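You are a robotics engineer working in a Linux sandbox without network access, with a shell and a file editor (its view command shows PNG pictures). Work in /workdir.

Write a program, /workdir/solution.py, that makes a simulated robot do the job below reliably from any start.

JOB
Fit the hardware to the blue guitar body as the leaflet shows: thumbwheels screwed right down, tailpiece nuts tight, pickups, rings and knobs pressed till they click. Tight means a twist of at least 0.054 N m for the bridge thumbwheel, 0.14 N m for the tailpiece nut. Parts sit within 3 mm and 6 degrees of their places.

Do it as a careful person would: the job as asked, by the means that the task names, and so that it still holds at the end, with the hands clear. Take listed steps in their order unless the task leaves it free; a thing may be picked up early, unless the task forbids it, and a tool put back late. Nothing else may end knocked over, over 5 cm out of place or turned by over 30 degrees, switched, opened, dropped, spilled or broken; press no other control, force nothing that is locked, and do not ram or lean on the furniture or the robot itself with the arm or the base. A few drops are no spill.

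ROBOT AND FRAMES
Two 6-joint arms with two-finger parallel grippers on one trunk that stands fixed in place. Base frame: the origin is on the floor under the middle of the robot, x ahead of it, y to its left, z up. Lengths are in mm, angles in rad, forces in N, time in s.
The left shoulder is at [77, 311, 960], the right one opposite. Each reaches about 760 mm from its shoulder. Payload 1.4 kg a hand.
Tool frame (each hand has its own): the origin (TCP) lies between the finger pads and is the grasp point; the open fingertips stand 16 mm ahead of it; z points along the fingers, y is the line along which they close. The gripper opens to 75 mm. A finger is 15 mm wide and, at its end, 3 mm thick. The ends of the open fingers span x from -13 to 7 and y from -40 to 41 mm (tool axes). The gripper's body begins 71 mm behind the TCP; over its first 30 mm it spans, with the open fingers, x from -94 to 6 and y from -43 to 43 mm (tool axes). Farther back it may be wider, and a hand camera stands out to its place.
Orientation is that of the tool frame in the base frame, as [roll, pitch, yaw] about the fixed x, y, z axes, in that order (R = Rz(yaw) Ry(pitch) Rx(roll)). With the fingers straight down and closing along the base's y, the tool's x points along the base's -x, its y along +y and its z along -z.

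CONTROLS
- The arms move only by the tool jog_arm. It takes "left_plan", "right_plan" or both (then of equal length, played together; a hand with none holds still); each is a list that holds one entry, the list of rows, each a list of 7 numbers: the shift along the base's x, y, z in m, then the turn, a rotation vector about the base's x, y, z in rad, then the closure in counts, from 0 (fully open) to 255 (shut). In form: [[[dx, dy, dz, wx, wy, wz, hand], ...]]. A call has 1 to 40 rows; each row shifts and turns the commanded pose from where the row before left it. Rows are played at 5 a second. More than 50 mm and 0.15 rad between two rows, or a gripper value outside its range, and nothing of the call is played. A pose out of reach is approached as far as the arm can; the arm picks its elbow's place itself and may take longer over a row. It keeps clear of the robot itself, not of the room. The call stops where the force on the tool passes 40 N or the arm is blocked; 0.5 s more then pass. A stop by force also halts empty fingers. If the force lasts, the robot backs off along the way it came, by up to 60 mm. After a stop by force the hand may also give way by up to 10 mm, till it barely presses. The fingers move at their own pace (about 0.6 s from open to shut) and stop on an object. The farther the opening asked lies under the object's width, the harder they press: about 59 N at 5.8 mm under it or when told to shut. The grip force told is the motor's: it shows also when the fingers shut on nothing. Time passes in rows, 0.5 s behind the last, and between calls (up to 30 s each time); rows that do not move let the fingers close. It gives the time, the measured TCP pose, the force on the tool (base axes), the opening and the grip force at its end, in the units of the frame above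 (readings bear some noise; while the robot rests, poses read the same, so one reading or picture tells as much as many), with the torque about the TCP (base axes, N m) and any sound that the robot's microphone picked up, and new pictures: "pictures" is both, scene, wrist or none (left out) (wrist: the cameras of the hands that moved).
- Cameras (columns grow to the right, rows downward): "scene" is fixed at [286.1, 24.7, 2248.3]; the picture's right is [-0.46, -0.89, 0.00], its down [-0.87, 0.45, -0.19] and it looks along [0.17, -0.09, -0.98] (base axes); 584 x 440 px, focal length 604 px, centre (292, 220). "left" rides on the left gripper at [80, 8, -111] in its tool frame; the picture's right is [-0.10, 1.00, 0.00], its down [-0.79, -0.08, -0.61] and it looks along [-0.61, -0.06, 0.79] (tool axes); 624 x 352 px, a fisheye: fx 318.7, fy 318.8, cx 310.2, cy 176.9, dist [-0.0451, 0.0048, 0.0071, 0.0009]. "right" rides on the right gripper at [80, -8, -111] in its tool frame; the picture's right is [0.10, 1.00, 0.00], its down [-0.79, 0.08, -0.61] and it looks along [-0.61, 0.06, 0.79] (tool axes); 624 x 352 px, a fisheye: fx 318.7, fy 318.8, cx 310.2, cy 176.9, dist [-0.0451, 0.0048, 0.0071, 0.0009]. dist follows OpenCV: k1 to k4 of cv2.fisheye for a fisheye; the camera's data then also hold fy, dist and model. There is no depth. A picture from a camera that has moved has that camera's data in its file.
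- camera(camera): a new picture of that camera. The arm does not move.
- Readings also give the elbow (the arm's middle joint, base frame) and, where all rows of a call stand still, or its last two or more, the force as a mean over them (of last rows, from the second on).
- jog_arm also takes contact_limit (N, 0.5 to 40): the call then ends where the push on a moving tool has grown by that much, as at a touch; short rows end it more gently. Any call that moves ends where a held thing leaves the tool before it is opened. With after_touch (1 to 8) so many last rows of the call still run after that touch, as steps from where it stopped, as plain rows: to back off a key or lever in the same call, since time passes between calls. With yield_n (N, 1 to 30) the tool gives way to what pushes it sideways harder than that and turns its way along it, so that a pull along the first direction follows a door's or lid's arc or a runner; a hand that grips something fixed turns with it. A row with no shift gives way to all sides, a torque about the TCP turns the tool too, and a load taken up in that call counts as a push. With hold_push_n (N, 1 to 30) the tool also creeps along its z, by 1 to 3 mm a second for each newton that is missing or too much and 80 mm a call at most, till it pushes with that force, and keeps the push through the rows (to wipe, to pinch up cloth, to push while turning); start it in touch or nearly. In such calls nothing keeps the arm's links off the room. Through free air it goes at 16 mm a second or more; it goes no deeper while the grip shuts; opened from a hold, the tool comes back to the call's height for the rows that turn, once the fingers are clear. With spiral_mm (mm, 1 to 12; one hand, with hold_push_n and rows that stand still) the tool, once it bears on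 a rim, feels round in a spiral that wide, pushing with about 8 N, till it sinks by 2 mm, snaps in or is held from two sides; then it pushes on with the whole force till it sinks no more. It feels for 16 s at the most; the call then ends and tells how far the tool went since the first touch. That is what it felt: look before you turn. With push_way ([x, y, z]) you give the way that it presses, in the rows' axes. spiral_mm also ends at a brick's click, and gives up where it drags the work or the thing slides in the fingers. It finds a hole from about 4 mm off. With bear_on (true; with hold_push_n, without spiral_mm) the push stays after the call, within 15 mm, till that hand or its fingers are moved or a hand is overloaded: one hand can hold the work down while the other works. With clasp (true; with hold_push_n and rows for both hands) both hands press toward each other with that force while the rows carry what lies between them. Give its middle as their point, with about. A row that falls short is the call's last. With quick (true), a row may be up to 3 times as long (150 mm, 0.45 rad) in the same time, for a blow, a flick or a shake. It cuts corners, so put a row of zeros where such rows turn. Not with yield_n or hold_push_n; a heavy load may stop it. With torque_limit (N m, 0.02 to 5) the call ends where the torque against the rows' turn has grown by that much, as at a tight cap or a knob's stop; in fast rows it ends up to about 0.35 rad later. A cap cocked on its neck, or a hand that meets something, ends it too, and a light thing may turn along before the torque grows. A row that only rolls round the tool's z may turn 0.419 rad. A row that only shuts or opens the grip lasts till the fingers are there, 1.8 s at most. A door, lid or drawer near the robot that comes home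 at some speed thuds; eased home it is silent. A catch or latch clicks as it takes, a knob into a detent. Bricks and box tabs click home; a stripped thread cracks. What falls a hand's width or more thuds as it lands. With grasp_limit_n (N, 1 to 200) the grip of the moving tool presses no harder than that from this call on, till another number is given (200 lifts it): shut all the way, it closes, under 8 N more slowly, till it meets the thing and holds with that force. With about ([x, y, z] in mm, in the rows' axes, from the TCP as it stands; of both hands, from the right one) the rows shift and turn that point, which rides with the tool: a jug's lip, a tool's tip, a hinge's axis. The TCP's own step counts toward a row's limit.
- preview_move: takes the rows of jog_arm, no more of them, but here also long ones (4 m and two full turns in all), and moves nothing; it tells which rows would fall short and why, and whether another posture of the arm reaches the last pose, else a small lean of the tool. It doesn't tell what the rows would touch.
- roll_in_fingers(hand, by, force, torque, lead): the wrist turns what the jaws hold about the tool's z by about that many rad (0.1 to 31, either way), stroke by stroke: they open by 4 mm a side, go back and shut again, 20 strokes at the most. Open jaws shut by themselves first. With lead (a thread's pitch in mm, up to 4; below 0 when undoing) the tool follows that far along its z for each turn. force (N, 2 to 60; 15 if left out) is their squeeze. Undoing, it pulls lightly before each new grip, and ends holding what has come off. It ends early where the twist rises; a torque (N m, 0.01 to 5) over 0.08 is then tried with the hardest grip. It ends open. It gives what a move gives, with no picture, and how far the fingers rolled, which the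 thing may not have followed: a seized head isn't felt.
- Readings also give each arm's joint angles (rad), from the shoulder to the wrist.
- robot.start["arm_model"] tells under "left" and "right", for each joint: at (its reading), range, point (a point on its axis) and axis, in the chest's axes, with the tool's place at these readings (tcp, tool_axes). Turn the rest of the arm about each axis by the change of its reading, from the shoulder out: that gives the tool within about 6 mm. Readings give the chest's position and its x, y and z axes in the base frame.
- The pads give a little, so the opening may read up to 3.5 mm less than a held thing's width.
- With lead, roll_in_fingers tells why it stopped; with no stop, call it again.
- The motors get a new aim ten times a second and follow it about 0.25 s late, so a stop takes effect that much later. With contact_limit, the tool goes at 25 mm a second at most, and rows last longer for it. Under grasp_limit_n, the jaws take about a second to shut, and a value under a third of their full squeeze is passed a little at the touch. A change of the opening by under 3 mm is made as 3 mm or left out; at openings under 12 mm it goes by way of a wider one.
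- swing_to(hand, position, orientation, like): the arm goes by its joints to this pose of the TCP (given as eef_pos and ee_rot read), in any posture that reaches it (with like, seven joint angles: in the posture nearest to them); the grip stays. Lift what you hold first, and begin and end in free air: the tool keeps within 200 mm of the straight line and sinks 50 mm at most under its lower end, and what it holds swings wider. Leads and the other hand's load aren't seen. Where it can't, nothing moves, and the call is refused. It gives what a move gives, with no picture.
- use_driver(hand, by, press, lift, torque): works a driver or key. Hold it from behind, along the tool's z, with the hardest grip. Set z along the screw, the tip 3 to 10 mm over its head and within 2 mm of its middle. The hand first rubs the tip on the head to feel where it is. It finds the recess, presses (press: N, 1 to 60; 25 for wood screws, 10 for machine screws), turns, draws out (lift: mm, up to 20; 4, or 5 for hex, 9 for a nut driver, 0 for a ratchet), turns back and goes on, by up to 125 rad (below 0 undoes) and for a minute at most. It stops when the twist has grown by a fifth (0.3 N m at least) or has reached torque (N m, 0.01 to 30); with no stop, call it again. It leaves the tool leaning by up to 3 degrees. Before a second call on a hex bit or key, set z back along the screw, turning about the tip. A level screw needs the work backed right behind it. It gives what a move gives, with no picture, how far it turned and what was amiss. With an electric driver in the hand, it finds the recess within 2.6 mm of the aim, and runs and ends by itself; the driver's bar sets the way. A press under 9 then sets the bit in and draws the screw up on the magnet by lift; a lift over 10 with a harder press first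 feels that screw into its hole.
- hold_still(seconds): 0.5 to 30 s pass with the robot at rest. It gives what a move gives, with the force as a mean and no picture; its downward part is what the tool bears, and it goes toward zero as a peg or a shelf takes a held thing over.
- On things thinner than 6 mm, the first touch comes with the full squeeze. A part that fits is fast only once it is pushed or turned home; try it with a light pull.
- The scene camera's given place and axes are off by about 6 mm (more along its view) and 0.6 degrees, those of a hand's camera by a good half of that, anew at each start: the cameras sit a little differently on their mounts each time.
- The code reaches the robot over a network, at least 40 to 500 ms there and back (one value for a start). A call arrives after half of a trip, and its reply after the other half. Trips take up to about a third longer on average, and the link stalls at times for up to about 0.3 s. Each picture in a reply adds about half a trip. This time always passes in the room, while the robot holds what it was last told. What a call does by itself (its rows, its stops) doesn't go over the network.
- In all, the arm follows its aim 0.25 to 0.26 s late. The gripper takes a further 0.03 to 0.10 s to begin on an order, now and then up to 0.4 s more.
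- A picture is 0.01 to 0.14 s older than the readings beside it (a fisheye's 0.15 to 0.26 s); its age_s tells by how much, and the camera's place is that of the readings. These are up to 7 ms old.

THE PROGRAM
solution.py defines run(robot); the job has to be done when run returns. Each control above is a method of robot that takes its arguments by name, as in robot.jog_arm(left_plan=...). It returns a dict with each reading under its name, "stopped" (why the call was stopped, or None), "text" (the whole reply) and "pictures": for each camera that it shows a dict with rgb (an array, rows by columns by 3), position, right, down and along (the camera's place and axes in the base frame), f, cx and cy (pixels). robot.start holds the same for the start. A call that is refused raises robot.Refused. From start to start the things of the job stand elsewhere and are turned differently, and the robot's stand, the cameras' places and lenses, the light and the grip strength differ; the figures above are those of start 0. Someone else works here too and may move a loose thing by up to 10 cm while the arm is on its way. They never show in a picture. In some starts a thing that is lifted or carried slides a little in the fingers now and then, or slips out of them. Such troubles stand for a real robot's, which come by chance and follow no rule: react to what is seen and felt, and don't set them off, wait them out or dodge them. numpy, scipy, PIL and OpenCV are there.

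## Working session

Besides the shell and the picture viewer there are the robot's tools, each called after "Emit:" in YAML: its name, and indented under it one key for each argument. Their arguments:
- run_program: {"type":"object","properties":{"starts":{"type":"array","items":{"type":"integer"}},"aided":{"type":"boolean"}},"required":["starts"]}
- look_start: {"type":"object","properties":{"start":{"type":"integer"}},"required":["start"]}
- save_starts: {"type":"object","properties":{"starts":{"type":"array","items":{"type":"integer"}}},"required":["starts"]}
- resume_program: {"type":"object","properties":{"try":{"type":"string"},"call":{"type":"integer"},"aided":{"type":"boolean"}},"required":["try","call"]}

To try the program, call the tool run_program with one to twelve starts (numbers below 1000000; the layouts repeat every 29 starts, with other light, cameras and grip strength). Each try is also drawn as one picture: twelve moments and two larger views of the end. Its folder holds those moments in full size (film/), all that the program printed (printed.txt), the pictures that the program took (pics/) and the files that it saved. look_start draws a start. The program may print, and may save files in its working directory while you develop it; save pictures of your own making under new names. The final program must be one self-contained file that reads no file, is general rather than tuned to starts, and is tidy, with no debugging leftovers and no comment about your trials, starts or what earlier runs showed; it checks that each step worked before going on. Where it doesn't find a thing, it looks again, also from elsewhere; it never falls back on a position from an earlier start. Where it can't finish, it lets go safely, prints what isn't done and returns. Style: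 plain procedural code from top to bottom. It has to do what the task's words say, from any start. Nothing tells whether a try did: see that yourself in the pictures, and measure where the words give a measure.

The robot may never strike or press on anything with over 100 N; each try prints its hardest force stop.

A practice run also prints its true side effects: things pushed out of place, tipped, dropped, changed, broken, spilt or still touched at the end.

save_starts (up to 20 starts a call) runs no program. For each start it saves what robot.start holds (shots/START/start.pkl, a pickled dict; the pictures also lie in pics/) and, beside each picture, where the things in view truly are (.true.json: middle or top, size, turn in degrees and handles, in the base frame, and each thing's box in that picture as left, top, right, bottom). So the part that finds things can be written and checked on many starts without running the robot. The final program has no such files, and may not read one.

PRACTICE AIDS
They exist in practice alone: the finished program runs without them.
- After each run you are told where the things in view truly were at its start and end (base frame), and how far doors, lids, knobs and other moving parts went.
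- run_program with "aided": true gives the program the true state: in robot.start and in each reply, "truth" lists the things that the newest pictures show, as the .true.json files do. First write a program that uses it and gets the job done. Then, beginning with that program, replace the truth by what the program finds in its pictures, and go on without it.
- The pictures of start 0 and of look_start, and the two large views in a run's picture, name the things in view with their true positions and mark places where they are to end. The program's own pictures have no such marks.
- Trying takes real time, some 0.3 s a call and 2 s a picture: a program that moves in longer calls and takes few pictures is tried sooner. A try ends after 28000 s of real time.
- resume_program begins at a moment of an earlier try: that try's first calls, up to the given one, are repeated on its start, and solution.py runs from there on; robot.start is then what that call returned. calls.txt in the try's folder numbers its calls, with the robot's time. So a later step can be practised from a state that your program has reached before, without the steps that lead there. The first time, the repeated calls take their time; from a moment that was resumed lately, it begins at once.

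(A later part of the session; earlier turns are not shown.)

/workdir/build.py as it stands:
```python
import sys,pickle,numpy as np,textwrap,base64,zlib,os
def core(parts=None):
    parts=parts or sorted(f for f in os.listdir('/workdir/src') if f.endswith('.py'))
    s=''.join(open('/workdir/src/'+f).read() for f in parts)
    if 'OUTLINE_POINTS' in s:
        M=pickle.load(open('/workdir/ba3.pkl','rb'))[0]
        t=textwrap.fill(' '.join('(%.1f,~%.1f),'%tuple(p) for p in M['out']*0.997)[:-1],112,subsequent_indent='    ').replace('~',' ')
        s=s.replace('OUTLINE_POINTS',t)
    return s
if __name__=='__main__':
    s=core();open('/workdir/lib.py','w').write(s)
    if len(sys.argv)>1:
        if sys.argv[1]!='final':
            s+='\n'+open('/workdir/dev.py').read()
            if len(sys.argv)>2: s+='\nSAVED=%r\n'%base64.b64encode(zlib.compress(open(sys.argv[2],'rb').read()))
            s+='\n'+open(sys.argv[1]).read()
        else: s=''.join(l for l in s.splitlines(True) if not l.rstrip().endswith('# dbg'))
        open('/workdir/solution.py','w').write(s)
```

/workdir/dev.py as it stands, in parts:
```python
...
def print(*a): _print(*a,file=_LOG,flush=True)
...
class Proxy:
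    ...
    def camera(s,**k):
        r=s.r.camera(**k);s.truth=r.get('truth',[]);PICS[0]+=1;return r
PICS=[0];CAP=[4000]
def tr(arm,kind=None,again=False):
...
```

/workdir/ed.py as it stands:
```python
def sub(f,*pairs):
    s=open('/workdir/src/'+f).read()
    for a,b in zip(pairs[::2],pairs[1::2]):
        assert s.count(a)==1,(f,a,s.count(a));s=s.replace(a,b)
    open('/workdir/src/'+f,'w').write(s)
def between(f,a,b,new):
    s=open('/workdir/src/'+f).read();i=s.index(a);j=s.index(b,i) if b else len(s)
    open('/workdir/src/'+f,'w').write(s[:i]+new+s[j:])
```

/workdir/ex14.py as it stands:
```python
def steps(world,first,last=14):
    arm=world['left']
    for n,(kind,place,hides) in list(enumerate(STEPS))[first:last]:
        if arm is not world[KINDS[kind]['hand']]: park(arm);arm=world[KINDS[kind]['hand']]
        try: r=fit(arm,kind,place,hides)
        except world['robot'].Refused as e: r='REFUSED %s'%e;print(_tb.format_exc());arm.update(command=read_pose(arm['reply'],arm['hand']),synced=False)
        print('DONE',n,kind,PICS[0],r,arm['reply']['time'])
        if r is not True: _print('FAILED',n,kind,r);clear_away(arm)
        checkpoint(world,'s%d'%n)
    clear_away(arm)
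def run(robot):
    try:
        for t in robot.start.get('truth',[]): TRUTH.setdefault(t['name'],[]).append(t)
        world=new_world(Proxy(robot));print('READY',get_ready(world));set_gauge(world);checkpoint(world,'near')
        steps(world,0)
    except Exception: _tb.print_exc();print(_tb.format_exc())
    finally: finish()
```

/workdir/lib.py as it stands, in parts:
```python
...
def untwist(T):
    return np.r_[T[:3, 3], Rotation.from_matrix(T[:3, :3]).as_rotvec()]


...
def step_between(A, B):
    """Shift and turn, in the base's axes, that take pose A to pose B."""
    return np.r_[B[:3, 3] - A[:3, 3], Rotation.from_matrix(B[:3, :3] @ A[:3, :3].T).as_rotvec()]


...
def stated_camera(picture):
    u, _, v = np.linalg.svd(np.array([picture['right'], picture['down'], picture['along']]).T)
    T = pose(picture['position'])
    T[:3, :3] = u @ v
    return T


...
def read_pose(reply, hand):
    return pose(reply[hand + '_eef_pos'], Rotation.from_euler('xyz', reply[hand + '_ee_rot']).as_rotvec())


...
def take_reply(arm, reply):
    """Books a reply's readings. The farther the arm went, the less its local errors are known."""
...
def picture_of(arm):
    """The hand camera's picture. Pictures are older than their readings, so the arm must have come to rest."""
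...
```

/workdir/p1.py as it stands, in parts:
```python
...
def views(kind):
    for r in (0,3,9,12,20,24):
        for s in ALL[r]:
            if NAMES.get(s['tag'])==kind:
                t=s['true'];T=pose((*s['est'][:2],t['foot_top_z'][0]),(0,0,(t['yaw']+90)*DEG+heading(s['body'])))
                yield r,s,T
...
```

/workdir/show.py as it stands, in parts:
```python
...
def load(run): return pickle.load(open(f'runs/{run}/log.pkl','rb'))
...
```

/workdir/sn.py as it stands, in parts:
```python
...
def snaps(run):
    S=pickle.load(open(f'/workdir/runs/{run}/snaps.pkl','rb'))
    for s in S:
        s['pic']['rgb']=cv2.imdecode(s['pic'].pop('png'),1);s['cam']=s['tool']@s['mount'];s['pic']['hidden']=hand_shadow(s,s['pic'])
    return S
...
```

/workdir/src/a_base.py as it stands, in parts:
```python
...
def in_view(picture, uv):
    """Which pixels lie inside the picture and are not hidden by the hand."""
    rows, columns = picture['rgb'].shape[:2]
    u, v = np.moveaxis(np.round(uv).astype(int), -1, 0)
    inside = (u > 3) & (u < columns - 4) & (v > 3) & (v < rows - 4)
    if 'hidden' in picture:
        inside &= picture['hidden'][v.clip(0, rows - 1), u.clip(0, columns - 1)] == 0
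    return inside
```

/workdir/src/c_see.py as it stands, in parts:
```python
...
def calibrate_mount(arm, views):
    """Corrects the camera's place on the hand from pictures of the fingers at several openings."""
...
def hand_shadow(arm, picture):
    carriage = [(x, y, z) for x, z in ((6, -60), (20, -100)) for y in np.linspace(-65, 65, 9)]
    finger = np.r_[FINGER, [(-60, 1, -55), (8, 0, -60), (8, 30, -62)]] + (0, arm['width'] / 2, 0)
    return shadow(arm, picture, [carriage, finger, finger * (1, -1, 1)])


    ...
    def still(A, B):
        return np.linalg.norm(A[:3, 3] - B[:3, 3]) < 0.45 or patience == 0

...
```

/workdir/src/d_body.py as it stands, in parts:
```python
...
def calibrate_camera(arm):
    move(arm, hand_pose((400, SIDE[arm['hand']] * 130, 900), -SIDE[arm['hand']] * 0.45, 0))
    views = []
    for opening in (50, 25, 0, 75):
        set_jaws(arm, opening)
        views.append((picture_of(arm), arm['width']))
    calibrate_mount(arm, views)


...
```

```bash
cd /workdir; head -60 runs/027_start1/log.txt | cut -c1-220; echo ------; head -30 runs/023_start1/log.txt | cut -c1-220; head -40 runs/027_start1/calls.txt | cut -c1-200
```

```text
   . 1 0.8 r [262.6 -72.9 972.9] lead [0. 0. 0. 0. 0. 0.] F [-0.2, 0.6, 0.3] [-0.01, -0.03, 0.0] w 75.0 0.1
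   . 2 4.3 r [ 327.85 -388.45  948.97] lead [-0.15  0.21 -0.49 -0.01 -0.21 -0.23] F [-1.4, 1.1, -2.3] [-0.03, -0.03, -0.03] w 75.0 0.1
   . 3 5.1 r [ 328.22 -388.52  949.3 ] lead [-0.14  0.21 -0.38 -0.03 -0.17 -0.23] F [-1.8, 0.6, -0.9] [-0.02, -0.03, -0.04] w 75.0 0.1
   . 4 5.9 l [332.6 211.8 972.9] lead [ 0.02  0.01 -0.01  0.   -0.    0.02] F [0.4, -0.1, -0.2] [-0.02, 0.01, -0.02] w 75.0 0.0
   . 5 8.1 l [331.65 390.04 951.57] lead [-0.02 -0.31  0.71 -0.38 -0.09 -0.06] F [-2.6, -0.9, -1.5] [0.03, 0.03, 0.02] w 75.0 0.1
   . 6 9.0 l [330.14 389.6  950.37] lead [-0.03 -0.21  0.31 -0.31 -0.09 -0.05] F [3.7, 1.2, 1.7] [0.09, 0.01, 0.02] w 75.0 0.1
   . 7 11.9 l [398.97 131.73 900.18] lead [ 0.09  0.69 -1.04  0.59  0.09  0.01] F [4.0, -0.8, 0.8] [0.06, 0.04, 0.0] w 75.0 0.0
   . 8 13.3 l [398.9  131.71 900.13] lead [ 0.14  0.69 -1.1   0.64  0.09 -0.05] F [0.3, -0.29, 0.44] [0.04, 0.01, 0.02] w 50.0 0.0
   . 9 14.4 l [398.9  131.71 900.13] lead [ 0.14  0.69 -1.1   0.64  0.09 -0.05] F [-0.11, 0.13, -0.43] [0.0, 0.04, -0.02] w 50.0 0.0
   . 10 15.8 l [398.83 131.75 900.07] lead [ 0.14  0.69 -1.11  0.66  0.09 -0.05] F [-0.48, 0.4, 0.23] [0.02, 0.02, 0.0] w 25.0 0.1
   . 11 16.9 l [398.83 131.75 900.07] lead [ 0.14  0.69 -1.11  0.66  0.09 -0.05] F [-0.38, 0.64, 0.05] [0.04, 0.0, -0.07] w 25.0 0.1
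   . 12 18.2 l [398.83 131.75 900.07] lead [ 0.14  0.69 -1.11  0.66  0.09 -0.05] F [-0.39, 0.12, 0.11] [0.01, 0.0, -0.05] w 0.0 39.4
   . 13 19.3 l [398.83 131.75 900.07] lead [ 0.14  0.69 -1.11  0.66  0.09 -0.05] F [-0.45, 0.32, 0.06] [0.0, 0.02, 0.0] w 0.0 39.2
   . 14 20.9 l [398.74 131.78 900.01] lead [ 0.12  0.7  -1.13  0.66  0.09 -0.07] F [-0.51, 0.38, -0.08] [0.01, -0.01, -0.02] w 75.0 0.1
   . 15 22.0 l [398.74 131.78 900.01] lead [ 0.12  0.7  -1.13  0.66  0.09 -0.07] F [-0.16, 0.53, 0.14] [0.01, -0.04, -0.02] w 75.0 0.0
   . 16 25.0 l [329.95 388.45 948.07] lead [-0.21 -0.28 -0.15  0.09 -0.08 -0.17] F [0.3, -0.3, -0.4] [0.02, -0.02, 0.01] w 75.0 0.0
   . 17 25.9 l [329.9  388.63 948.07] lead [-0.18 -0.29 -0.12  0.07 -0.08 -0.13] F [-0.1, 0.0, -0.1] [0.03, -0.02, 0.04] w 75.0 0.0
   . 18 33.2 l [399.48 121.74 941.1 ] lead [ 0.07  0.66 -0.75  0.4   0.04  0.22] F [-2.4, 0.9, -0.8] [-0.01, -0.03, -0.04] w 75.0 0.1
   . 19 34.3 l [399.48 121.74 941.2 ] lead [ 0.07  0.66 -0.73  0.37  0.04  0.22] F [-2.18, 1.42, -0.7] [-0.01, -0.05, -0.02] w 75.0 0.1
   . 20 40.1 l [399.11 129.53 933.78] lead [-0.17  0.72 -0.26  0.13 -0.15 -0.09] F [3.7, -1.5, 1.7] [0.0, 0.06, 0.03] w 75.0 0.0
   . 21 41.2 l [398.68 129.48 933.04] lead [-0.11  0.65 -0.33  0.06 -0.01 -0.03] F [0.13, -0.32, 0.76] [0.03, 0.01, 0.04] w 75.0 0.0
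   . 22 42.3 l [398.6  129.52 932.95] lead [-0.11  0.65 -0.35  0.09 -0.01 -0.03] F [-0.23, 0.02, 0.62] [0.04, 0.0, 0.01] w 75.0 0.1
   . 23 44.1 l [469.95 207.74 878.49] lead [-0.34 -0.6   0.65 -0.5  -0.44 -0.42] F [2.7, -1.4, 1.2] [0.04, 0.02, 0.03] w 75.0 0.0
   . 24 45.2 l [469.64 208.08 877.98] lead [-0.31 -0.66  0.54 -0.45 -0.46 -0.38] F [0.62, -0.43, 0.35] [0.02, 0.01, 0.05] w 75.0 0.0
   . 25 46.3 l [469.51 208.11 877.84] lead [-0.31 -0.64  0.51 -0.44 -0.46 -0.38] F [0.92, -0.52, -0.06] [0.02, 0.02, 0.03] w 75.0 0.1
   . 26 48.7 l [440.91  31.51 871.49] lead [ 0.29  0.5  -0.58  0.32  0.44  0.43] F [-1.4, 1.7, 0.6] [-0.01, 0.01, -0.04] w 75.0 0.0
   . 27 49.8 l [440.73  31.11 871.92] lead [ 0.23  0.61 -0.58  0.39  0.39  0.4 ] F [-2.02, 1.86, -0.17] [0.0, 0.05, -0.01] w 75.0 0.2
   . 28 50.9 l [440.93  30.94 872.17] lead [ 0.22  0.58 -0.53  0.36  0.39  0.39] F [-1.73, 1.65, -0.4] [-0.02, -0.02, -0.04] w 75.0 0.0
   . 29 53.4 l [371.55  68.91 858.07] lead [ 0.01 -0.53  0.44  0.07 -0.07  0.51] F [1.4, -1.0, 0.7] [0.0, -0.01, 0.0] w 75.0 0.2
   . 30 54.4 l [370.57  69.97 857.97] lead [ 0.07 -0.38  0.15  0.06 -0.05  0.56] F [2.2, -1.69, -0.17] [0.02, -0.02, -0.02] w 75.0 0.0
   . 31 55.6 l [370.57  69.97 857.97] lead [ 0.07 -0.38  0.15  0.06 -0.05  0.56] F [1.4, -0.99, -0.2] [-0.03, 0.01, 0.02] w 75.0 0.1
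   . 32 56.8 l [369.13  71.97 875.47] lead [ 0.02 -0.24 -0.65  0.49  0.02 -0.05] F [-0.8, -0.2, -0.8] [-0.02, 0.01, 0.01] w 75.0 0.0
   . 33 60.2 l [329.3  388.99 947.7 ] lead [-0.1  -0.   -0.54  0.34 -0.41 -0.42] F [-1.6, 0.0, -1.1] [0.04, -0.04, 0.03] w 75.0 0.0
   . 34 61.0 l [329.61 388.85 948.5 ] lead [-0.01 -0.03 -0.3   0.16 -0.06  0.02] F [-0.9, -0.6, -0.8] [0.01, -0.01, -0.01] w 75.0 0.1
   . 35 63.9 r [ 400.78 -131.63  900.18] lead [ 0.16  0.35 -0.49  0.43  0.02  0.07] F [-2.8, -1.3, -0.1] [0.01, -0.04, 0.03] w 75.0 0.1
   . 36 65.0 r [ 401.28 -131.14  900.28] lead [ 0.13  0.13 -0.12  0.22  0.02  0.04] F [-0.74, -0.89, 0.03] [0.0, -0.04, 0.03] w 50.0 0.1
   . 37 66.2 r [ 401.28 -131.14  900.28] lead [ 0.13  0.13 -0.12  0.22  0.02  0.04] F [-0.2, -0.48, 0.25] [-0.01, 0.0, 0.02] w 50.0 0.0
   . 38 67.5 r [ 401.36 -131.1   900.28] lead [ 0.13  0.1  -0.08  0.21  0.02  0.05] F [0.42, 0.3, 0.2] [-0.01, -0.02, 0.0] w 25.0 0.0
   . 39 68.6 r [ 401.38 -131.04  900.28] lead [ 0.12  0.09 -0.07  0.2   0.02  0.04] F [-0.13, -0.23, 0.02] [0.0, 0.01, -0.02] w 25.0 0.1
   . 40 69.8 r [ 401.38 -131.04  900.28] lead [ 0.12  0.09 -0.07  0.2   0.02  0.04] F [-0.21, -0.17, 0.2] [-0.04, 0.03, 0.01] w 25.0 0.1
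   . 41 71.1 r [ 401.37 -131.04  900.26] lead [ 0.12  0.09 -0.08  0.22  0.02  0.04] F [-0.08, -0.18, 0.35] [-0.02, 0.02, -0.01] w 25.0 0.0
   . 42 72.5 r [ 400.94 -131.    899.72] lead [ 0.06  0.1  -0.24  0.37 -0.04  0.09] F [0.43, -0.09, 0.07] [0.0, 0.01, 0.04] w 0.0 39.2
   . 43 73.6 r [ 400.94 -131.    899.72] lead [ 0.06  0.11 -0.22  0.35 -0.04  0.09] F [-0.18, -0.6, -0.13] [0.01, 0.0, -0.03] w 0.0 38.9
   . 44 74.8 r [ 400.94 -131.    899.72] lead [ 0.06  0.11 -0.22  0.35 -0.04  0.09] F [-0.58, -0.5, -0.26] [0.04, -0.03, -0.01] w 0.0 39.1
   . 45 76.1 r [ 400.91 -130.93  899.72] lead [ 0.05  0.1  -0.21  0.34 -0.04  0.08] F [-0.18, -0.53, -0.16] [0.0, -0.02, 0.04] w 0.0 39.0
   . 46 77.3 r [ 400.91 -130.93  899.72] lead [ 0.05  0.1  -0.21  0.34 -0.04  0.08] F [-0.41, -0.42, -0.2] [0.0, -0.04, 0.01] w 0.0 39.0
   . 47 78.6 r [ 400.91 -130.93  899.72] lead [ 0.05  0.1  -0.21  0.34 -0.04  0.08] F [-0.38, -0.49, -0.08] [-0.01, -0.01, -0.02] w 0.0 39.4
   . 48 79.9 r [ 400.91 -130.93  899.72] lead [ 0.05  0.1  -0.21  0.34 -0.04  0.08] F [-0.57, -0.46, -0.11] [-0.02, 0.0, 0.05] w 0.0 40.0
   . 49 81.1 r [ 400.91 -130.93  899.72] lead [ 0.05  0.1  -0.21  0.34 -0.04  0.08] F [-0.57, -0.16, -0.32] [-0.02, 0.02, -0.02] w 0.0 39.5
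   . 50 82.7 r [ 400.95 -130.73  899.72] lead [ 0.02  0.07 -0.17  0.33 -0.04  0.06] F [-1.22, -0.99, -0.4] [0.01, 0.0, 0.02] w 74.6 0.1
   . 51 83.8 r [ 400.95 -130.73  899.72] lead [ 0.02  0.07 -0.17  0.33 -0.04  0.06] F [-0.62, -0.28, -0.13] [0.01, 0.0, 0.02] w 74.6 0.1
   . 52 85.0 r [ 401.02 -130.69  899.79] lead [ 0.02  0.08 -0.15  0.31 -0.04  0.06] F [-0.67, -0.75, -0.3] [-0.01, 0.01, 0.02] w 74.6 0.1
   . 53 86.3 r [ 401.06 -130.59  899.8 ] lead [ 0.01  0.07 -0.14  0.3  -0.04  0.05] F [-0.54, -0.66, -0.14] [0.05, 0.01, -0.02] w 74.6 0.1
   . 54 87.6 r [ 401.06 -130.59  899.8 ] lead [ 0.01  0.07 -0.14  0.3  -0.04  0.05] F [-0.61, -0.39, -0.16] [-0.05, 0.0, 0.0] w 74.6 0.0
   . 55 88.9 r [ 400.91 -130.66  899.62] lead [ 0.01  0.13 -0.22  0.38 -0.04  0.05] F [-0.61, -0.62, -0.37] [0.0, -0.01, 0.04] w 74.6 0.0
   . 56 90.2 r [ 400.91 -130.66  899.62] lead [ 0.01  0.13 -0.22  0.38 -0.04  0.05] F [-0.88, -0.63, -0.02] [0.0, 0.02, -0.04] w 74.6 0.1
   . 57 91.4 r [ 400.91 -130.66  899.62] lead [ 0.02  0.1  -0.19  0.37 -0.04  0.05] F [-0.65, -0.44, -0.12] [-0.01, -0.06, 0.01] w 74.6 0.0
   . 58 92.7 r [ 400.95 -130.59  899.67] lead [ 0.01  0.09 -0.17  0.36 -0.04  0.04] F [-0.43, -0.43, 0.12] [0.05, 0.01, -0.02] w 74.6 0.0
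   . 59 94.2 r [400.89 -72.93 929.81] lead [ 0.36  0.31 -0.57  0.27  0.16  0.14] F [-5.4, -3.0, -1.8] [0.0, -0.05, -0.05] w 74.6 0.1
   . 60 95.3 r [400.19 -71.83 929.91] lead [ 0.11  0.23 -0.42  0.13 -0.01  0.07] F [-1.27, -1.08, -0.59] [0.0, 0.01, -0.02] w 74.6 0.0
------
   . 1 0.8 r [262.6 -72.9 972.9] lead [0. 0. 0. 0. 0. 0.] F [-0.2, 0.6, 0.3] [-0.01, -0.03, 0.0] w 75.0 0.1
   . 2 3.5 r [ 327.75 -389.55  949.17] lead [ 0.06  0.16 -0.39 -0.07 -0.2  -0.14] F [-3.8, 1.6, -2.5] [0.02, 0.01, -0.02] w 75.0 0.1
   . 3 4.3 r [ 328.7  -389.84  950.4 ] lead [ 0.01  0.28 -0.18 -0.04 -0.22 -0.2 ] F [-0.5, 1.0, -0.7] [-0.03, -0.02, 0.0] w 75.0 0.1
   . 4 5.1 l [332.6 211.8 972.9] lead [ 0.02  0.01 -0.01  0.   -0.    0.02] F [-0.2, 0.4, 0.4] [-0.01, 0.02, 0.01] w 75.0 0.0
   . 5 6.9 l [330.95 389.35 952.37] lead [-0.1  -0.32  0.9  -0.77 -0.13 -0.35] F [3.5, 0.7, 1.3] [-0.02, 0.05, 0.05] w 75.0 0.0
   . 6 7.8 l [330.16 390.35 950.15] lead [ 0.16 -0.41  0.41 -0.33 -0.1  -0.32] F [2.6, 0.3, 2.0] [0.02, 0.05, 0.0] w 75.0 0.0
   . 7 9.9 l [399.17 131.83 900.58] lead [ 0.11  0.61 -0.84  0.4   0.09  0.03] F [-4.6, 2.8, -2.1] [0.02, -0.05, -0.06] w 75.0 0.1
   . 8 11.6 l [399.04 130.82 900.62] lead [-0.04  0.66 -0.81  0.55  0.09  0.06] F [-1.6, 0.87, -0.57] [-0.01, -0.04, -0.01] w 50.0 0.0
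   . 9 12.6 l [399.04 130.82 900.62] lead [-0.04  0.66 -0.81  0.55  0.09  0.06] F [-2.16, 1.01, -0.4] [-0.05, -0.01, 0.04] w 50.0 0.1
   . 10 13.8 l [399.98 130.23 900.88] lead [-0.13  0.45 -0.48  0.37 -0.1   0.02] F [-3.19, 1.57, -0.67] [-0.05, -0.04, -0.02] w 25.0 0.1
   . 11 14.8 l [399.65 130.18 900.38] lead [ 0.03  0.32 -0.42  0.27  0.09  0.06] F [-3.06, 1.39, -0.6] [-0.01, -0.06, 0.02] w 25.0 0.0
   . 12 16.1 l [399.67 130.17 900.39] lead [-0.02  0.33 -0.41  0.37 -0.03  0.01] F [0.65, -0.27, 0.11] [0.02, -0.01, 0.01] w 0.0 39.3
   . 13 17.1 l [399.69 130.16 900.39] lead [-0.01  0.34 -0.43  0.38 -0.03  0.03] F [0.19, -0.28, 0.42] [0.0, 0.03, 0.01] w 0.0 39.3
   . 14 18.6 l [399.26 130.42 900.01] lead [-0.02  0.36 -0.56  0.31  0.09  0.13] F [-0.3, -0.07, -0.14] [-0.02, -0.02, -0.01] w 75.0 0.0
   . 15 19.6 l [399.26 130.42 900.01] lead [-0.02  0.36 -0.56  0.31  0.09  0.13] F [-1.19, 0.46, -0.34] [0.0, -0.03, 0.03] w 75.0 0.0
   . 16 21.9 l [329.75 389.85 946.77] lead [-0.03 -0.48 -0.23  0.25 -0.25 -0.11] F [1.4, 0.0, -0.1] [0.04, -0.03, 0.03] w 75.0 0.0
   . 17 22.7 l [330.07 390.24 947.26] lead [ 0.02 -0.47 -0.08  0.12 -0.36 -0.17] F [0.1, 0.6, 0.5] [-0.01, -0.05, 0.03] w 75.0 0.0
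   . 18 29.1 l [400.18 122.24 941.6 ] lead [ 0.24  0.48 -0.37  0.12  0.19  0.33] F [0.6, 0.0, 0.1] [-0.01, 0.02, -0.02] w 75.0 0.0
   . 19 34.0 l [400.   130.56 933.53] lead [ 0.17  0.23  0.4  -0.49 -0.11 -0.03] F [0.4, -0.6, 0.9] [0.01, -0.02, 0.04] w 75.0 0.1
   . 20 35.8 l [469.82 208.69 877.72] lead [ 0.04 -0.12 -0.35  0.52 -0.13 -0.11] F [3.4, -1.4, 1.0] [0.02, 0.02, 0.04] w 75.0 0.1
   . 21 37.8 l [439.95  29.55 871.15] lead [ 0.13  0.87 -1.3   1.11  0.41  0.12] F [-6.0, 4.4, -0.6] [-0.02, 0.01, -0.03] w 75.0 0.1
   . 22 39.7 l [371.09  68.06 858.26] lead [-0.13 -0.35  0.24  0.1  -0.42  0.33] F [1.3, -1.7, -0.2] [0.03, -0.01, -0.03] w 75.0 0.1
   . 23 40.6 l [370.07  67.59 876.61] lead [-0.   -0.24 -0.38  0.14 -0.05 -0.13] F [-1.1, 0.2, -0.9] [-0.02, -0.05, 0.0] w 75.0 0.2
   . 24 43.2 l [331.19 387.35 948.09] lead [-0.5  -0.16 -0.25  0.32 -0.12 -0.58] F [0.1, -0.4, -1.0] [0.02, -0.01, 0.02] w 75.0 0.1
   . 25 44.0 l [330.04 389.66 947.72] lead [-0.06 -0.12 -0.38  0.44 -0.2  -0.14] F [-0.2, 0.1, -0.5] [0.02, -0.01, 0.02] w 75.0 0.1
   . 26 46.2 r [ 400.87 -135.53  900.58] lead [ 0.61  0.57 -0.79  0.33 -0.02  0.59] F [-5.3, -3.3, -1.7] [0.02, -0.06, 0.04] w 75.0 0.2
   . 27 47.5 r [ 401.77 -133.74  900.38] lead [ 0.43  0.24 -0.29  0.22 -0.02  0.53] F [-1.79, -0.89, -0.18] [-0.01, -0.01, 0.02] w 50.0 0.2
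   . 28 48.5 r [ 401.77 -133.74  900.38] lead [ 0.43  0.24 -0.29  0.22 -0.02  0.53] F [-1.23, -0.42, -0.47] [0.02, -0.02, -0.01] w 50.0 0.0
   . 29 49.7 r [ 401.76 -133.75  900.18] lead [ 0.45  0.29 -0.37  0.37 -0.02  0.59] F [0.36, 0.47, 0.52] [-0.02, 0.01, -0.02] w 25.0 0.1
   . 30 50.7 r [ 401.76 -133.75  900.18] lead [ 0.45  0.29 -0.37  0.37 -0.02  0.59] F [-0.24, 0.21, 0.26] [0.0, 0.0, 0.01] w 25.0 0.1
1 0.8 s swing_to
2 4.3 s jog_arm
3 5.1 s swing_to
4 5.9 s swing_to
5 8.1 s jog_arm
6 9.0 s swing_to
7 11.9 s jog_arm
8 13.3 s jog_arm
9 14.4 s hold_still
10 14.5 s camera
11 15.8 s jog_arm
12 16.9 s hold_still
13 17.0 s camera
14 18.2 s jog_arm
15 19.3 s hold_still
16 19.4 s camera
17 20.9 s jog_arm
18 22.0 s hold_still
19 22.1 s camera
20 25.0 s jog_arm
21 25.9 s swing_to
22 26.0 s camera
23 33.2 s jog_arm
24 34.3 s hold_still
25 34.5 s camera
26 40.1 s jog_arm
27 41.2 s hold_still
28 42.3 s hold_still
29 42.4 s camera
30 44.1 s jog_arm
31 45.2 s hold_still
32 46.3 s hold_still
33 46.4 s camera
34 48.7 s jog_arm
35 49.8 s hold_still
36 50.9 s hold_still
37 51.0 s camera
38 53.4 s jog_arm
39 54.4 s hold_still
40 55.6 s hold_still
```

```bash
cd /workdir; ls runs/027_start1 runs/027_start1/pics | head -40; for f in $(ls runs/027_start1/pics/*right.json | head -22); do python3 -c "
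import json,sys
d=json.load(open('$f'));print('$f'[-20:],{k:d[k] for k in d if k in('position','along','age_s','right')})"; done
```

```text
runs/027_start1:
calls.txt
cp_near.pkl
cp_s0.pkl
cp_s1.pkl
cp_s2.pkl
film
film.png
log.txt
pics
printed.txt
snaps.pkl
solution.py

runs/027_start1/pics:
000_left.json
000_left.png
000_right.json
000_right.png
000_scene.json
000_scene.png
012_left.json
012_left.png
015_left.json
015_left.png
019_left.json
019_left.png
023_left.json
023_left.png
026_scene.json
026_scene.png
030_left.json
030_left.png
035_left.json
035_left.png
040_left.json
040_left.png
045_left.json
045_left.png
049_left.json
/pics/000_right.json {'position': [183.1, -82.0, 1083.7], 'right': [-0.1011, 0.9948, 0.0052], 'along': [0.6078, 0.0658, -0.7914], 'age_s': 0.192}
/pics/058_right.json {'position': [332.5, -172.9, 1010.6], 'right': [-0.5204, 0.8539, 0.0001], 'along': [0.5242, 0.3195, -0.7894], 'age_s': 0.219}
/pics/061_right.json {'position': [332.5, -172.9, 1010.5], 'right': [-0.5203, 0.854, -0.0002], 'along': [0.5247, 0.3195, -0.7891], 'age_s': 0.198}
/pics/064_right.json {'position': [332.5, -172.9, 1010.5], 'right': [-0.5204, 0.8539, -0.0002], 'along': [0.5246, 0.3195, -0.7891], 'age_s': 0.212}
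/pics/066_right.json {'position': [332.5, -172.9, 1010.5], 'right': [-0.5204, 0.8539, -0.0002], 'along': [0.5246, 0.3195, -0.7891], 'age_s': 0.203}
/pics/069_right.json {'position': [332.4, -172.8, 1009.9], 'right': [-0.5205, 0.8539, -0.0001], 'along': [0.5242, 0.3195, -0.7894], 'age_s': 0.192}
/pics/071_right.json {'position': [332.4, -172.8, 1009.9], 'right': [-0.5205, 0.8539, -0.0001], 'along': [0.5243, 0.3195, -0.7894], 'age_s': 0.207}
/pics/074_right.json {'position': [332.4, -172.8, 1009.9], 'right': [-0.5205, 0.8539, -0.0001], 'along': [0.5243, 0.3196, -0.7893], 'age_s': 0.221}
/pics/076_right.json {'position': [332.4, -172.8, 1009.9], 'right': [-0.5206, 0.8539, -0.0001], 'along': [0.5243, 0.3196, -0.7893], 'age_s': 0.205}
/pics/078_right.json {'position': [332.4, -172.8, 1009.9], 'right': [-0.5206, 0.8538, -0.0001], 'along': [0.5243, 0.3196, -0.7893], 'age_s': 0.209}
/pics/080_right.json {'position': [332.4, -172.8, 1009.9], 'right': [-0.5206, 0.8538, -0.0001], 'along': [0.5243, 0.3196, -0.7893], 'age_s': 0.2}
/pics/083_right.json {'position': [332.4, -172.7, 1010.0], 'right': [-0.5206, 0.8538, -0.0001], 'along': [0.5244, 0.3197, -0.7892], 'age_s': 0.195}
/pics/086_right.json {'position': [332.3, -172.6, 1010.0], 'right': [-0.521, 0.8536, -0.0001], 'along': [0.5243, 0.3199, -0.7892], 'age_s': 0.203}
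/pics/089_right.json {'position': [332.3, -172.6, 1010.0], 'right': [-0.5211, 0.8535, -0.0001], 'along': [0.5243, 0.32, -0.7892], 'age_s': 0.218}
/pics/091_right.json {'position': [332.4, -172.6, 1010.0], 'right': [-0.5211, 0.8535, -0.0001], 'along': [0.5243, 0.32, -0.7891], 'age_s': 0.208}
/pics/093_right.json {'position': [332.4, -172.6, 1010.0], 'right': [-0.5211, 0.8535, -0.0001], 'along': [0.5243, 0.32, -0.7891], 'age_s': 0.223}
/pics/095_right.json {'position': [332.4, -172.5, 1010.0], 'right': [-0.5212, 0.8535, -0.0001], 'along': [0.5244, 0.3201, -0.7891], 'age_s': 0.19}
/pics/098_right.json {'position': [332.4, -172.5, 1010.0], 'right': [-0.5212, 0.8535, -0.0001], 'along': [0.5244, 0.3201, -0.789], 'age_s': 0.205}
pics/1001_right.json {'position': [316.9, 41.2, 906.9], 'right': [-0.5904, 0.8044, -0.0668], 'along': [0.7038, 0.4725, -0.5304], 'age_s': 0.201}
pics/1003_right.json {'position': [316.9, 41.1, 906.9], 'right': [-0.5904, 0.8044, -0.0668], 'along': [0.7038, 0.4725, -0.5304], 'age_s': 0.215}
pics/1005_right.json {'position': [316.9, 41.1, 906.9], 'right': [-0.5904, 0.8044, -0.0668], 'along': [0.7038, 0.4725, -0.5304], 'age_s': 0.216}
/pics/100_right.json {'position': [332.4, -172.5, 1010.0], 'right': [-0.5212, 0.8534, -0.0001], 'along': [0.5244, 0.3201, -0.789], 'age_s': 0.196}
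```

```bash
cd /workdir; python3 build.py; cat > m1.py <<'E'
import pickle,numpy as np,lib as L
np.set_printoptions(precision=2,suppress=True,linewidth=200)
for s in (1,26,27,28):
  for r in ('023','026','027'):
    try: w,t=pickle.load(open(f'runs/{r}_start{s}/cp_near.pkl','rb'))
    except Exception as e: continue
    for h in ('left','right'):
        m=w[h]['mount'];u=L.untwist(m)
        if r=='023': ref=globals().setdefault('R',{});ref[s,h]=m
        print(s,r,h,L.step_between(R[s,h],m)*[1,1,1,57.3,57.3,57.3],'offs',w['state'][w[h]['slot']][6:12]*57.3)
E
python3 m1.py
```

```text
1 023 left [0. 0. 0. 0. 0. 0.] offs [-0.08  0.11 -0.19 -0.73 -0.48  0.89]
1 023 right [0. 0. 0. 0. 0. 0.] offs [-0.1   0.06 -0.42 -1.86 -1.68  0.12]
1 027 left [0.75 2.82 3.32 0.03 0.01 0.14] offs [-0.58 -0.17  0.25 -0.95 -0.48  0.2 ]
1 027 right [-3.16 -1.18 -2.34 -0.15 -0.2  -0.45] offs [-0.44  0.13 -0.38 -1.85 -1.49  0.51]
26 023 left [0. 0. 0. 0. 0. 0.] offs [ 0.65  0.36 -0.16  1.52 -1.35 -1.98]
26 023 right [0. 0. 0. 0. 0. 0.] offs [ 0.18  0.86 -0.02  6.36  1.45 -2.36]
26 027 left [-0.28  0.25  3.42  0.19  0.17 -0.37] offs [ 0.43  0.35 -0.11  1.19 -1.14 -2.47]
26 027 right [ 2.34  0.41 -0.15  0.2  -0.35  0.01] offs [ 0.01  0.56  0.47  6.26  1.23 -2.54]
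27 023 left [0. 0. 0. 0. 0. 0.] offs [ 0.17  0.15  0.65  2.08 -1.42 -1.52]
27 023 right [0. 0. 0. 0. 0. 0.] offs [ 0.41  0.44 -0.82  0.01 -1.06 -1.13]
27 027 left [-1.05  0.87  0.89  0.82 -0.01  0.41] offs [-0.3   0.67 -0.24  2.31 -0.67 -1.6 ]
27 027 right [ 8.05  0.61 -2.94 -0.49  0.35  0.13] offs [-0.14 -0.62  1.54 -1.06 -0.76 -1.65]
28 023 left [0. 0. 0. 0. 0. 0.] offs [-0.51  0.45 -0.38  4.66 -2.52  1.72]
28 023 right [0. 0. 0. 0. 0. 0.] offs [-0.17  0.56 -0.45  3.13  0.46 -1.73]
28 027 left [ 4.59  1.12 -1.58  0.26 -0.33  0.38] offs [-0.6   0.32  0.16  4.48 -2.24  2.16]
28 027 right [-1.19 -1.24  1.53  0.02 -0.2   0.01] offs [-0.27  0.48 -0.74  3.6   0.31 -1.86]
```

```bash
cd /workdir; cat ed.py; python3 - <<'E'
from ed import *
sub('src/d_body.py',"        views.append((picture_of(arm), arm['width']))","        views.append((dict(picture_of(arm), hidden=None), arm['width']))")
sub('src/a_base.py',"    if 'hidden' in picture:","    if picture.get('hidden') is not None:")
E
sed -n 112,125p runs/027_start17/log.txt | cut -c1-200
cat > m2.py <<'E'
import pickle,numpy as np,lib as L,json,glob,re
np.set_printoptions(precision=2,suppress=True,linewidth=200)
for s in (1,26,27,28,11,25):
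    w,t=pickle.load(open(f'runs/027_start{s}/cp_near.pkl','rb'))
    S=pickle.load(open(f'runs/027_start{s}/snaps.pkl','rb'))
    print(s,len(S),S[0].keys() if s==1 else '')
E
python3 m2.py
```

```text
def sub(f,*pairs):
    s=open('/workdir/src/'+f).read()
    for a,b in zip(pairs[::2],pairs[1::2]):
        assert s.count(a)==1,(f,a,s.count(a));s=s.replace(a,b)
    open('/workdir/src/'+f,'w').write(s)
def between(f,a,b,new):
    s=open('/workdir/src/'+f).read();i=s.index(a);j=s.index(b,i) if b else len(s)
    open('/workdir/src/'+f,'w').write(s[:i]+new+s[j:])
   . 106 203.4 l [360.16  36.52 806.39] lead [-0.27  0.34 -0.28 -0.09  0.07 -0.48] F [-1.01, 1.09, 0.42] [0.0, -0.01, 0.02] w 29.7 0.1
   . 107 204.7 l [358.8   37.45 837.8 ] lead [-0.17 -0.2  -0.54  0.52 -0.02  0.07] F [-1.0, 0.8, -2.9] [-0.07, -0.1, -0.05] w 29.7 0.0
   . 108 206.0 l [358.51  37.63 837.58] lead [-0.01 -0.2  -0.63  0.53  0.09  0.21] F [0.06, 0.1, -0.61] [-0.02, -0.03, 0.02] w 29.7 0.1
   . 109 207.4 l [358.48  37.65 837.65] lead [-0.01 -0.19 -0.62  0.51  0.09  0.21] F [-0.12, -0.12, -0.81] [-0.04, -0.03, 0.0] w 29.7 0.1
pull [449.69 -43.05 785.07  -0.03  -0.01  28.4 ]
READY True
CHECKPOINT near 207.4
   . 110 209.2 l [356.28  37.38 875.97] lead [-0.02 -0.19 -0.65  0.66  0.02  0.06] F [-2.1, 1.9, -1.1] [-0.02, 0.01, 0.03] w 29.7 0.1
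   . 111 212.9 l [330.18 388.28 949.31] lead [-0.14  0.24 -0.39  0.21  0.16  0.09] F [-1.5, -0.4, 0.2] [-0.01, 0.0, 0.04] w 29.7 0.0
   . 112 213.9 l [330.28 388.32 949.41] lead [-0.13  0.22 -0.36  0.21  0.16 -0.02] F [-1.7, -0.5, -1.3] [-0.02, -0.01, 0.03] w 29.7 0.0
   . 113 215.8 r [ 351.46 -385.21  863.08] lead [ 0.17  0.19  0.49 -0.33  0.15  0.13] F [-0.3, 0.6, 1.8] [0.01, 0.08, 0.0] w 74.7 0.0
   . 114 217.1 r [ 351.61 -384.69  863.08] lead [ 0.06  0.19  0.51 -0.36  0.15  0.14] F [-0.18, -0.18, 0.61] [-0.02, 0.01, 0.03] w 74.7 0.1
   . 115 218.3 r [ 351.6  -384.69  863.04] lead [ 0.06  0.18  0.5  -0.33  0.15  0.14] F [-0.22, -0.35, 0.57] [0.03, 0.02, 0.04] w 74.7 0.0
FOUND tailpiece 1.08 [ 385.58 -345.37  746.  ] 0.57 218.3
1 276 dict_keys(['tag', 'hand', 'pic', 'tool', 'mount', 'width', 'body', 'time', 'part', 'held', 'truth', 'kind', 'view'])
26 134 
27 247 
28 132 
11 140 
25 136 Traceback (most recent call last):
  File "<stdin>", line 2, in <module>
  File "/workdir/ed.py", line 2, in sub
    s=open('/workdir/src/'+f).read()
      ~~~~^^^^^^^^^^^^^^^^^^^
FileNotFoundError: [Errno 2] No such file or directory: '/workdir/src/src/d_body.py'
```

```bash
cd /workdir; python3 - <<'E'
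from ed import *
sub('d_body.py',"        views.append((picture_of(arm), arm['width']))","        views.append((dict(picture_of(arm), hidden=None), arm['width']))")
sub('a_base.py',"    if 'hidden' in picture:","    if picture.get('hidden') is not None:")
E
awk '/^READY/{f=1} f{print} /^DONE 0/{exit}' runs/027_start25/log.txt | cut -c1-170 | sed -n 20,100p
```

```text
   . 138 259.3 r [ 423.4  -359.32  791.51] lead [ 0.12  0.35  0.4  -0.45 -0.03  0.19] F [0.21, 0.01, 0.77] [0.01, 0.03, 0.02] w 42.7 0.0
   . 139 261.0 r [ 423.44 -359.33  791.49] lead [ 0.12  0.33  0.39 -0.43 -0.03  0.19] F [0.52, 0.02, 0.63] [0.01, -0.04, -0.02] w 42.7 0.0
   Z [ 424.57 -357.74  747.31] 746.0 [([429.0, -354.0, 753.0], -88.0, 0, [746.0, 760.0])]
   . 140 263.0 r [ 421.35 -358.64  784.59] lead [ 0.1   0.43 -0.   -0.1   0.05  0.27] F [0.2, -0.4, 0.6] [0.01, 0.0, -0.01] w 30.8 0.0
      settle [-0.83 -0.8   0.53]
   . 141 264.2 r [ 420.96 -358.53  767.82] lead [ 0.12  0.66  0.18 -0.62  0.07  0.22] F [0.9, 0.3, 0.7] [0.01, 0.01, -0.02] w 30.8 0.0
      settle [-1.21 -0.67 -1.2 ]
   . 142 265.2 r [ 421.26 -358.57  767.67] lead [ 0.03  0.3   0.15 -0.56  0.05  0.2 ] F [-0.7, 1.2, 0.7] [0.03, -0.02, 0.03] w 30.8 0.1
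      settle [-0.92 -0.72 -1.05]
   . 143 266.5 r [ 421.26 -358.57  767.67] lead [ 0.03  0.3   0.15 -0.56  0.05  0.2 ] F [-1.1, -0.15, 0.2] [0.03, 0.01, 0.03] w 30.8 0.0
   . 144 268.5 r [ 421.7  -358.4   768.02] lead [ 0.07  0.3   0.19 -0.61  0.11  0.24] F [0.2, -0.04, 0.59] [0.06, 0.02, -0.01] w 18.3 49.7
grip 18.3 [ 2.18  0.49 20.84]
   . 145 269.9 r [ 421.7  -358.4   768.02] lead [ 0.07  0.3   0.19 -0.61  0.11  0.24] F [0.05, -0.1, 0.63] [0.02, 0.01, 0.04] w 18.3 50.5
   . 146 272.4 r [ 417.95 -358.02  787.5 ] lead [-0.03 -0.63 -0.41  0.22  0.03 -0.  ] F [0.7, 0.3, -2.4] [0.02, 0.0, -0.02] w 18.3 50.1
   . 147 273.8 r [ 413.24 -357.67  857.01] lead [ 0.14 -0.65 -0.94  0.43  0.13  0.14] F [-0.8, 0.4, -2.5] [-0.04, -0.08, -0.06] w 18.3 49.9
   . 148 278.5 r [430.84  39.99 855.01] lead [ 0.33 -0.23  0.04 -0.29  0.19  0.31] F [-2.9, -2.8, -0.9] [0.0, -0.02, 0.02] w 18.3 50.1
   . 149 279.9 r [430.84  39.99 855.01] lead [ 0.33 -0.23  0.04 -0.29  0.19  0.31] F [-2.75, -3.24, -1.28] [0.03, -0.03, 0.01] w 18.3 50.1
   . 150 281.6 r [430.84  40.08 855.  ] lead [ 0.32 -0.26  0.1  -0.32  0.18  0.3 ] F [-2.63, -2.86, -1.38] [0.03, 0.0, 0.02] w 18.3 50.0
   . 151 283.1 r [428.41  41.11 838.42] lead [ 0.21 -0.54 -0.34 -0.05  0.07  0.14] F [4.7, 5.3, -0.9] [-0.06, 0.04, 0.05] w 18.3 49.7
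   . 152 284.4 r [428.31  41.02 838.02] lead [ 0.21 -0.49 -0.52  0.09  0.07  0.14] F [3.19, 2.78, -0.33] [0.0, -0.01, 0.02] w 18.3 50.7
   . 153 286.1 r [428.31  41.02 838.02] lead [ 0.21 -0.49 -0.52  0.09  0.07  0.14] F [3.04, 2.53, -0.72] [-0.01, 0.03, 0.01] w 18.3 50.2
   . 154 287.7 r [428.21  41.02 838.02] lead [ 0.2  -0.47 -0.57  0.11  0.07  0.13] F [2.91, 2.78, -0.39] [-0.01, 0.0, 0.03] w 18.3 50.2
   . 155 289.5 r [428.11  41.02 837.92] lead [ 0.2  -0.44 -0.63  0.15  0.07  0.12] F [2.78, 2.85, -0.53] [-0.03, 0.05, 0.03] w 18.3 50.1
   . 156 291.2 r [428.11  41.02 837.92] lead [ 0.2  -0.44 -0.63  0.15  0.07  0.12] F [2.87, 2.74, -0.32] [-0.04, 0.01, 0.01] w 18.3 49.6
   . 157 292.9 r [428.01  41.02 837.92] lead [ 0.19 -0.42 -0.68  0.17  0.07  0.11] F [2.78, 2.49, -0.69] [0.03, -0.01, -0.03] w 18.3 50.1
   . 158 294.7 r [427.99  41.08 837.94] lead [ 0.14 -0.44 -0.64  0.12 -0.06  0.07] F [2.46, 2.25, -0.73] [0.0, -0.01, 0.02] w 18.3 50.4
   . 159 296.4 r [428.18  41.27 838.29] lead [ 0.15 -0.62 -0.3  -0.16 -0.02  0.07] F [2.66, 2.28, -0.41] [0.01, 0.04, 0.05] w 18.3 49.9
   . 160 297.9 r [428.53  42.32 836.9 ] lead [ 0.05  0.12 -0.   -0.07  0.01  0.11] F [-7.0, -6.4, -1.9] [0.02, -0.07, -0.01] w 18.3 49.6
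      settle [-0.85 -1.38  2.37]
   . 161 298.9 r [428.73  42.64 837.2 ] lead [ 0.21 -0.49 -0.11  0.    0.18  0.16] F [3.1, 4.0, 0.4] [0.0, -0.03, 0.02] w 18.3 50.4
      settle [-0.52 -1.2   2.07]
   . 162 299.9 r [428.51  42.43 836.79] lead [ 0.26 -0.06 -0.95  0.7   0.22  0.18] F [-3.8, -3.6, -1.4] [-0.03, -0.06, 0.0] w 18.3 49.7
      settle [-0.81 -1.27  2.48]
   . 163 300.9 r [428.05  42.12 837.98] lead [ 0.16  0.39 -1.16  0.62  0.18  0.2 ] F [2.8, 2.8, -0.3] [0.02, 0.02, -0.01] w 18.3 49.9
      settle [-1.37 -1.31  1.29]
   . 164 301.9 r [428.38  42.47 838.39] lead [ 0.16  0.34 -1.14  0.41  0.14  0.16] F [-2.7, -3.1, -1.5] [-0.02, -0.02, 0.01] w 18.3 50.0
      settle [-0.91 -1.17  0.88]
   . 165 302.9 r [429.18  43.26 839.27] lead [ 0.16 -0.04 -0.61  0.07  0.15  0.1 ] F [1.1, 0.0, -1.4] [0.01, 0.0, 0.01] w 18.3 49.7
      settle [ 0.17 -0.88  0.01]
before [ 0.13 -0.87 33.19  0.04  0.12 -0.1 ]
   . 166 305.4 r [427.92  42.53 819.64] lead [ 0.1   0.43 -0.8   1.79  0.13  0.09] F [-1.7, -2.6, -1.4] [-0.05, 0.08, 0.06] w 18.3 50.3
touch [-1.57 -0.94 13.52 -0.1   0.78 -0.1 ]
   . 167 306.6 r [427.92  42.64 819.56] lead [ 0.09  0.41 -0.74  1.75  0.12  0.08] F [1.39, 0.61, -0.54] [0.03, 0.05, 0.03] w 18.3 49.6
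   . 168 308.3 r [427.92  42.64 819.56] lead [ 0.09  0.41 -0.74  1.75  0.12  0.08] F [1.18, 0.4, -0.38] [0.01, 0.03, 0.04] w 18.3 50.0
   . 169 310.1 r [427.92  42.64 819.56] lead [ 0.09  0.41 -0.74  1.75  0.12  0.08] F [1.11, 0.73, -0.31] [0.04, -0.01, -0.01] w 18.3 49.9
   . 170 311.8 r [427.92  42.64 819.56] lead [ 0.09  0.41 -0.74  1.75  0.12  0.08] F [0.85, 0.78, 0.1] [-0.02, 0.0, 0.04] w 18.3 50.1
   . 171 313.5 r [427.91  42.63 819.53] lead [ 0.09  0.41 -0.75  1.77  0.12  0.08] F [1.03, 0.43, -0.34] [0.03, 0.0, 0.03] w 18.3 50.3
   . 172 315.3 r [427.82  42.55 819.41] lead [ 0.1   0.43 -0.8   1.79  0.13  0.09] F [0.86, 0.42, -0.1] [0.01, 0.0, 0.01] w 18.3 49.5
   . 173 317.0 r [427.82  42.55 819.41] lead [ 0.1   0.43 -0.8   1.79  0.13  0.09] F [1.19, 0.58, -0.29] [0.0, 0.03, 0.02] w 18.3 50.0
   . 174 318.7 r [427.83  42.55 819.34] lead [ 0.1   0.43 -0.82  1.81  0.13  0.09] F [1.03, 0.71, -0.35] [0.0, 0.06, 0.03] w 18.3 49.6
peck [-0.78 -0.71 13.35 -0.07  0.45 -0.14] [   1.2    -0.73   21.53    0.35 -167.11    0.28] [([438.0, 46.0, 803.0], -61.0, 1, [796.0, 811.0])]
ON 0
   . 175 321.4 r [428.24  43.39 811.18] lead [-0.09  1.51  0.88  0.21 -0.12 -0.13] F [3.8, 3.2, 7.7] [0.1, -0.07, -0.01] w 18.3 50.2
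down [-0.39 -0.31  4.79  0.03  0.1  -0.16]
   . 176 322.8 r [428.2   43.29 812.04] lead [ 0.1   0.43 -0.58  0.46 -0.1  -0.05] F [-3.3, -4.0, 1.4] [-0.04, 0.05, -0.02] w 18.3 49.5
   . 177 324.2 r [428.53  43.59 811.46] lead [-0.02 -0.16  0.36 -0.23 -0.09  0.02] F [-0.21, -0.23, 0.17] [-0.01, 0.04, 0.0] w 29.3 0.1
   . 178 325.4 r [428.64  44.13 843.01] lead [-0.01 -0.56  0.39 -0.01  0.02 -0.03] F [-3.2, -2.1, -1.1] [0.05, -0.03, 0.02] w 29.3 0.0
   . 179 326.8 r [428.56  44.05 843.08] lead [-0.02 -0.53  0.31  0.04  0.02 -0.04] F [-1.35, -1.55, -0.58] [0.01, -0.02, -0.04] w 29.3 0.0
   . 180 328.4 r [428.68  44.17 843.26] lead [-0.03 -0.56  0.39 -0.01  0.02 -0.05] F [-1.11, -1.67, -0.6] [0.04, -0.05, -0.01] w 29.3 0.1
   . 181 330.2 r [428.77  44.26 843.52] lead [-0.02 -0.59  0.44 -0.04  0.02 -0.04] F [-1.31, -1.36, -0.55] [0.02, 0.0, 0.0] w 29.3 0.1
   . 182 331.9 r [428.77  44.26 843.62] lead [-0.02 -0.59  0.47 -0.06  0.02 -0.04] F [-1.25, -1.39, -0.53] [0.0, -0.04, -0.01] w 29.3 0.1
   . 183 333.6 r [428.55  44.05 843.36] lead [-0.03 -0.52  0.35  0.04  0.   -0.05] F [-0.99, -0.99, -0.53] [-0.01, -0.03, 0.0] w 29.3 0.1
   . 184 335.4 r [428.6   44.1  843.44] lead [-0.02 -0.55  0.41  0.01  0.01 -0.04] F [-1.28, -1.19, -0.6] [0.03, 0.0, -0.02] w 29.3 0.0
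   . 185 337.1 r [428.67  44.17 843.55] lead [-0.02 -0.55  0.43 -0.01  0.01 -0.04] F [-1.12, -1.25, -0.65] [-0.01, -0.05, -0.03] w 29.3 0.1
   . 186 338.9 r [428.85  44.34 843.8 ] lead [-0.03 -0.58  0.49 -0.04  0.   -0.05] F [-1.02, -1.21, -0.48] [0.01, 0.03, -0.03] w 29.3 0.0
SEATED tailpiece None 0.83 [-1.15 -0.8   2.09  0.01 -0.06 -0.11] [([438.0, 46.0, 796.0], -61.0, 0, [789.0, 803.0])]
DONE 0 tailpiece 102 True 338.9
```

```bash
cd /workdir; python3 - <<'E'
from ed import *
between('c_see.py',"    def still(A, B):","# ---------------------------------------------------------------- the filter","""    def still(A, B, mm):
        return np.linalg.norm(A[:3, 3] - B[:3, 3]) < mm or patience == 0

    while arm['picture'] is None:
        patience, before = patience - 1, read_pose(arm['reply'], hand)
        now = read_pose(take_reply(arm, robot.hold_still(seconds=0.5)), hand)
        if still(before, now, 0.6):
            picture = robot.camera(camera=hand)['pictures'][hand]
            if still(now @ arm['stated mount'], stated_camera(picture), 1.1):
                arm['picture'] = dict(picture, hidden=hand_shadow(arm, picture), rgb=picture['rgb'].astype(np.float32))
    return arm['picture']


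""")
E
python3 build.py; cat > m3.py <<'E'
import pickle,numpy as np,lib as L,json,glob,re,cv2
np.set_printoptions(precision=2,suppress=True,linewidth=200)
for s in (1,26,27,28):
    w,t=pickle.load(open(f'runs/027_start{s}/cp_near.pkl','rb'))
    w0,t=pickle.load(open(f'runs/023_start{s}/cp_near.pkl','rb'))
    fs=sorted(glob.glob(f'runs/027_start{s}/pics/*_left.json'),key=lambda f:int(f.split('/')[-1].split('_')[0]))[1:5]
    views=[]
    for f,wd in zip(fs,(50,25,0,75)):
        p=json.load(open(f));p['rgb']=cv2.imread(f[:-4]+'png')[...,::-1].astype(np.float32);p['hidden']=None
        if 'f' not in p: p['f']=p['fx']
        views.append((p,wd))
    arm=dict(mount=w['left']['stated mount'])
    L.calibrate_mount(arm,views)
    print(s,[f[-13:] for f in fs],L.step_between(w0['left']['mount'],arm['mount'])*[1,1,1,57.3,57.3,57.3])
E
python3 m3.py
```

```text
1 ['012_left.json', '015_left.json', '019_left.json', '023_left.json'] [-0.04  0.12 -0.09  0.04  0.03  0.02]
26 ['012_left.json', '017_left.json', '020_left.json', '024_left.json'] [ 0.6   0.19 -0.88  0.07 -0.07  0.  ]
27 ['012_left.json', '015_left.json', '017_left.json', '021_left.json'] [-2.08  3.33 -2.34  0.93  0.83  0.82]
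28 ['012_left.json', '015_left.json', '018_left.json', '022_left.json'] [ 0.17 -0.04 -0.31 -0.    0.   -0.03]
```

```bash
cd /workdir; sed -i 's/CAP=\[4000\]/CAP=[2700]/' dev.py; python3 build.py ex14.py; python3 -c "import ast;ast.parse(open('solution.py').read())"; cp -r src src_old4
```

```text
(no output)
```

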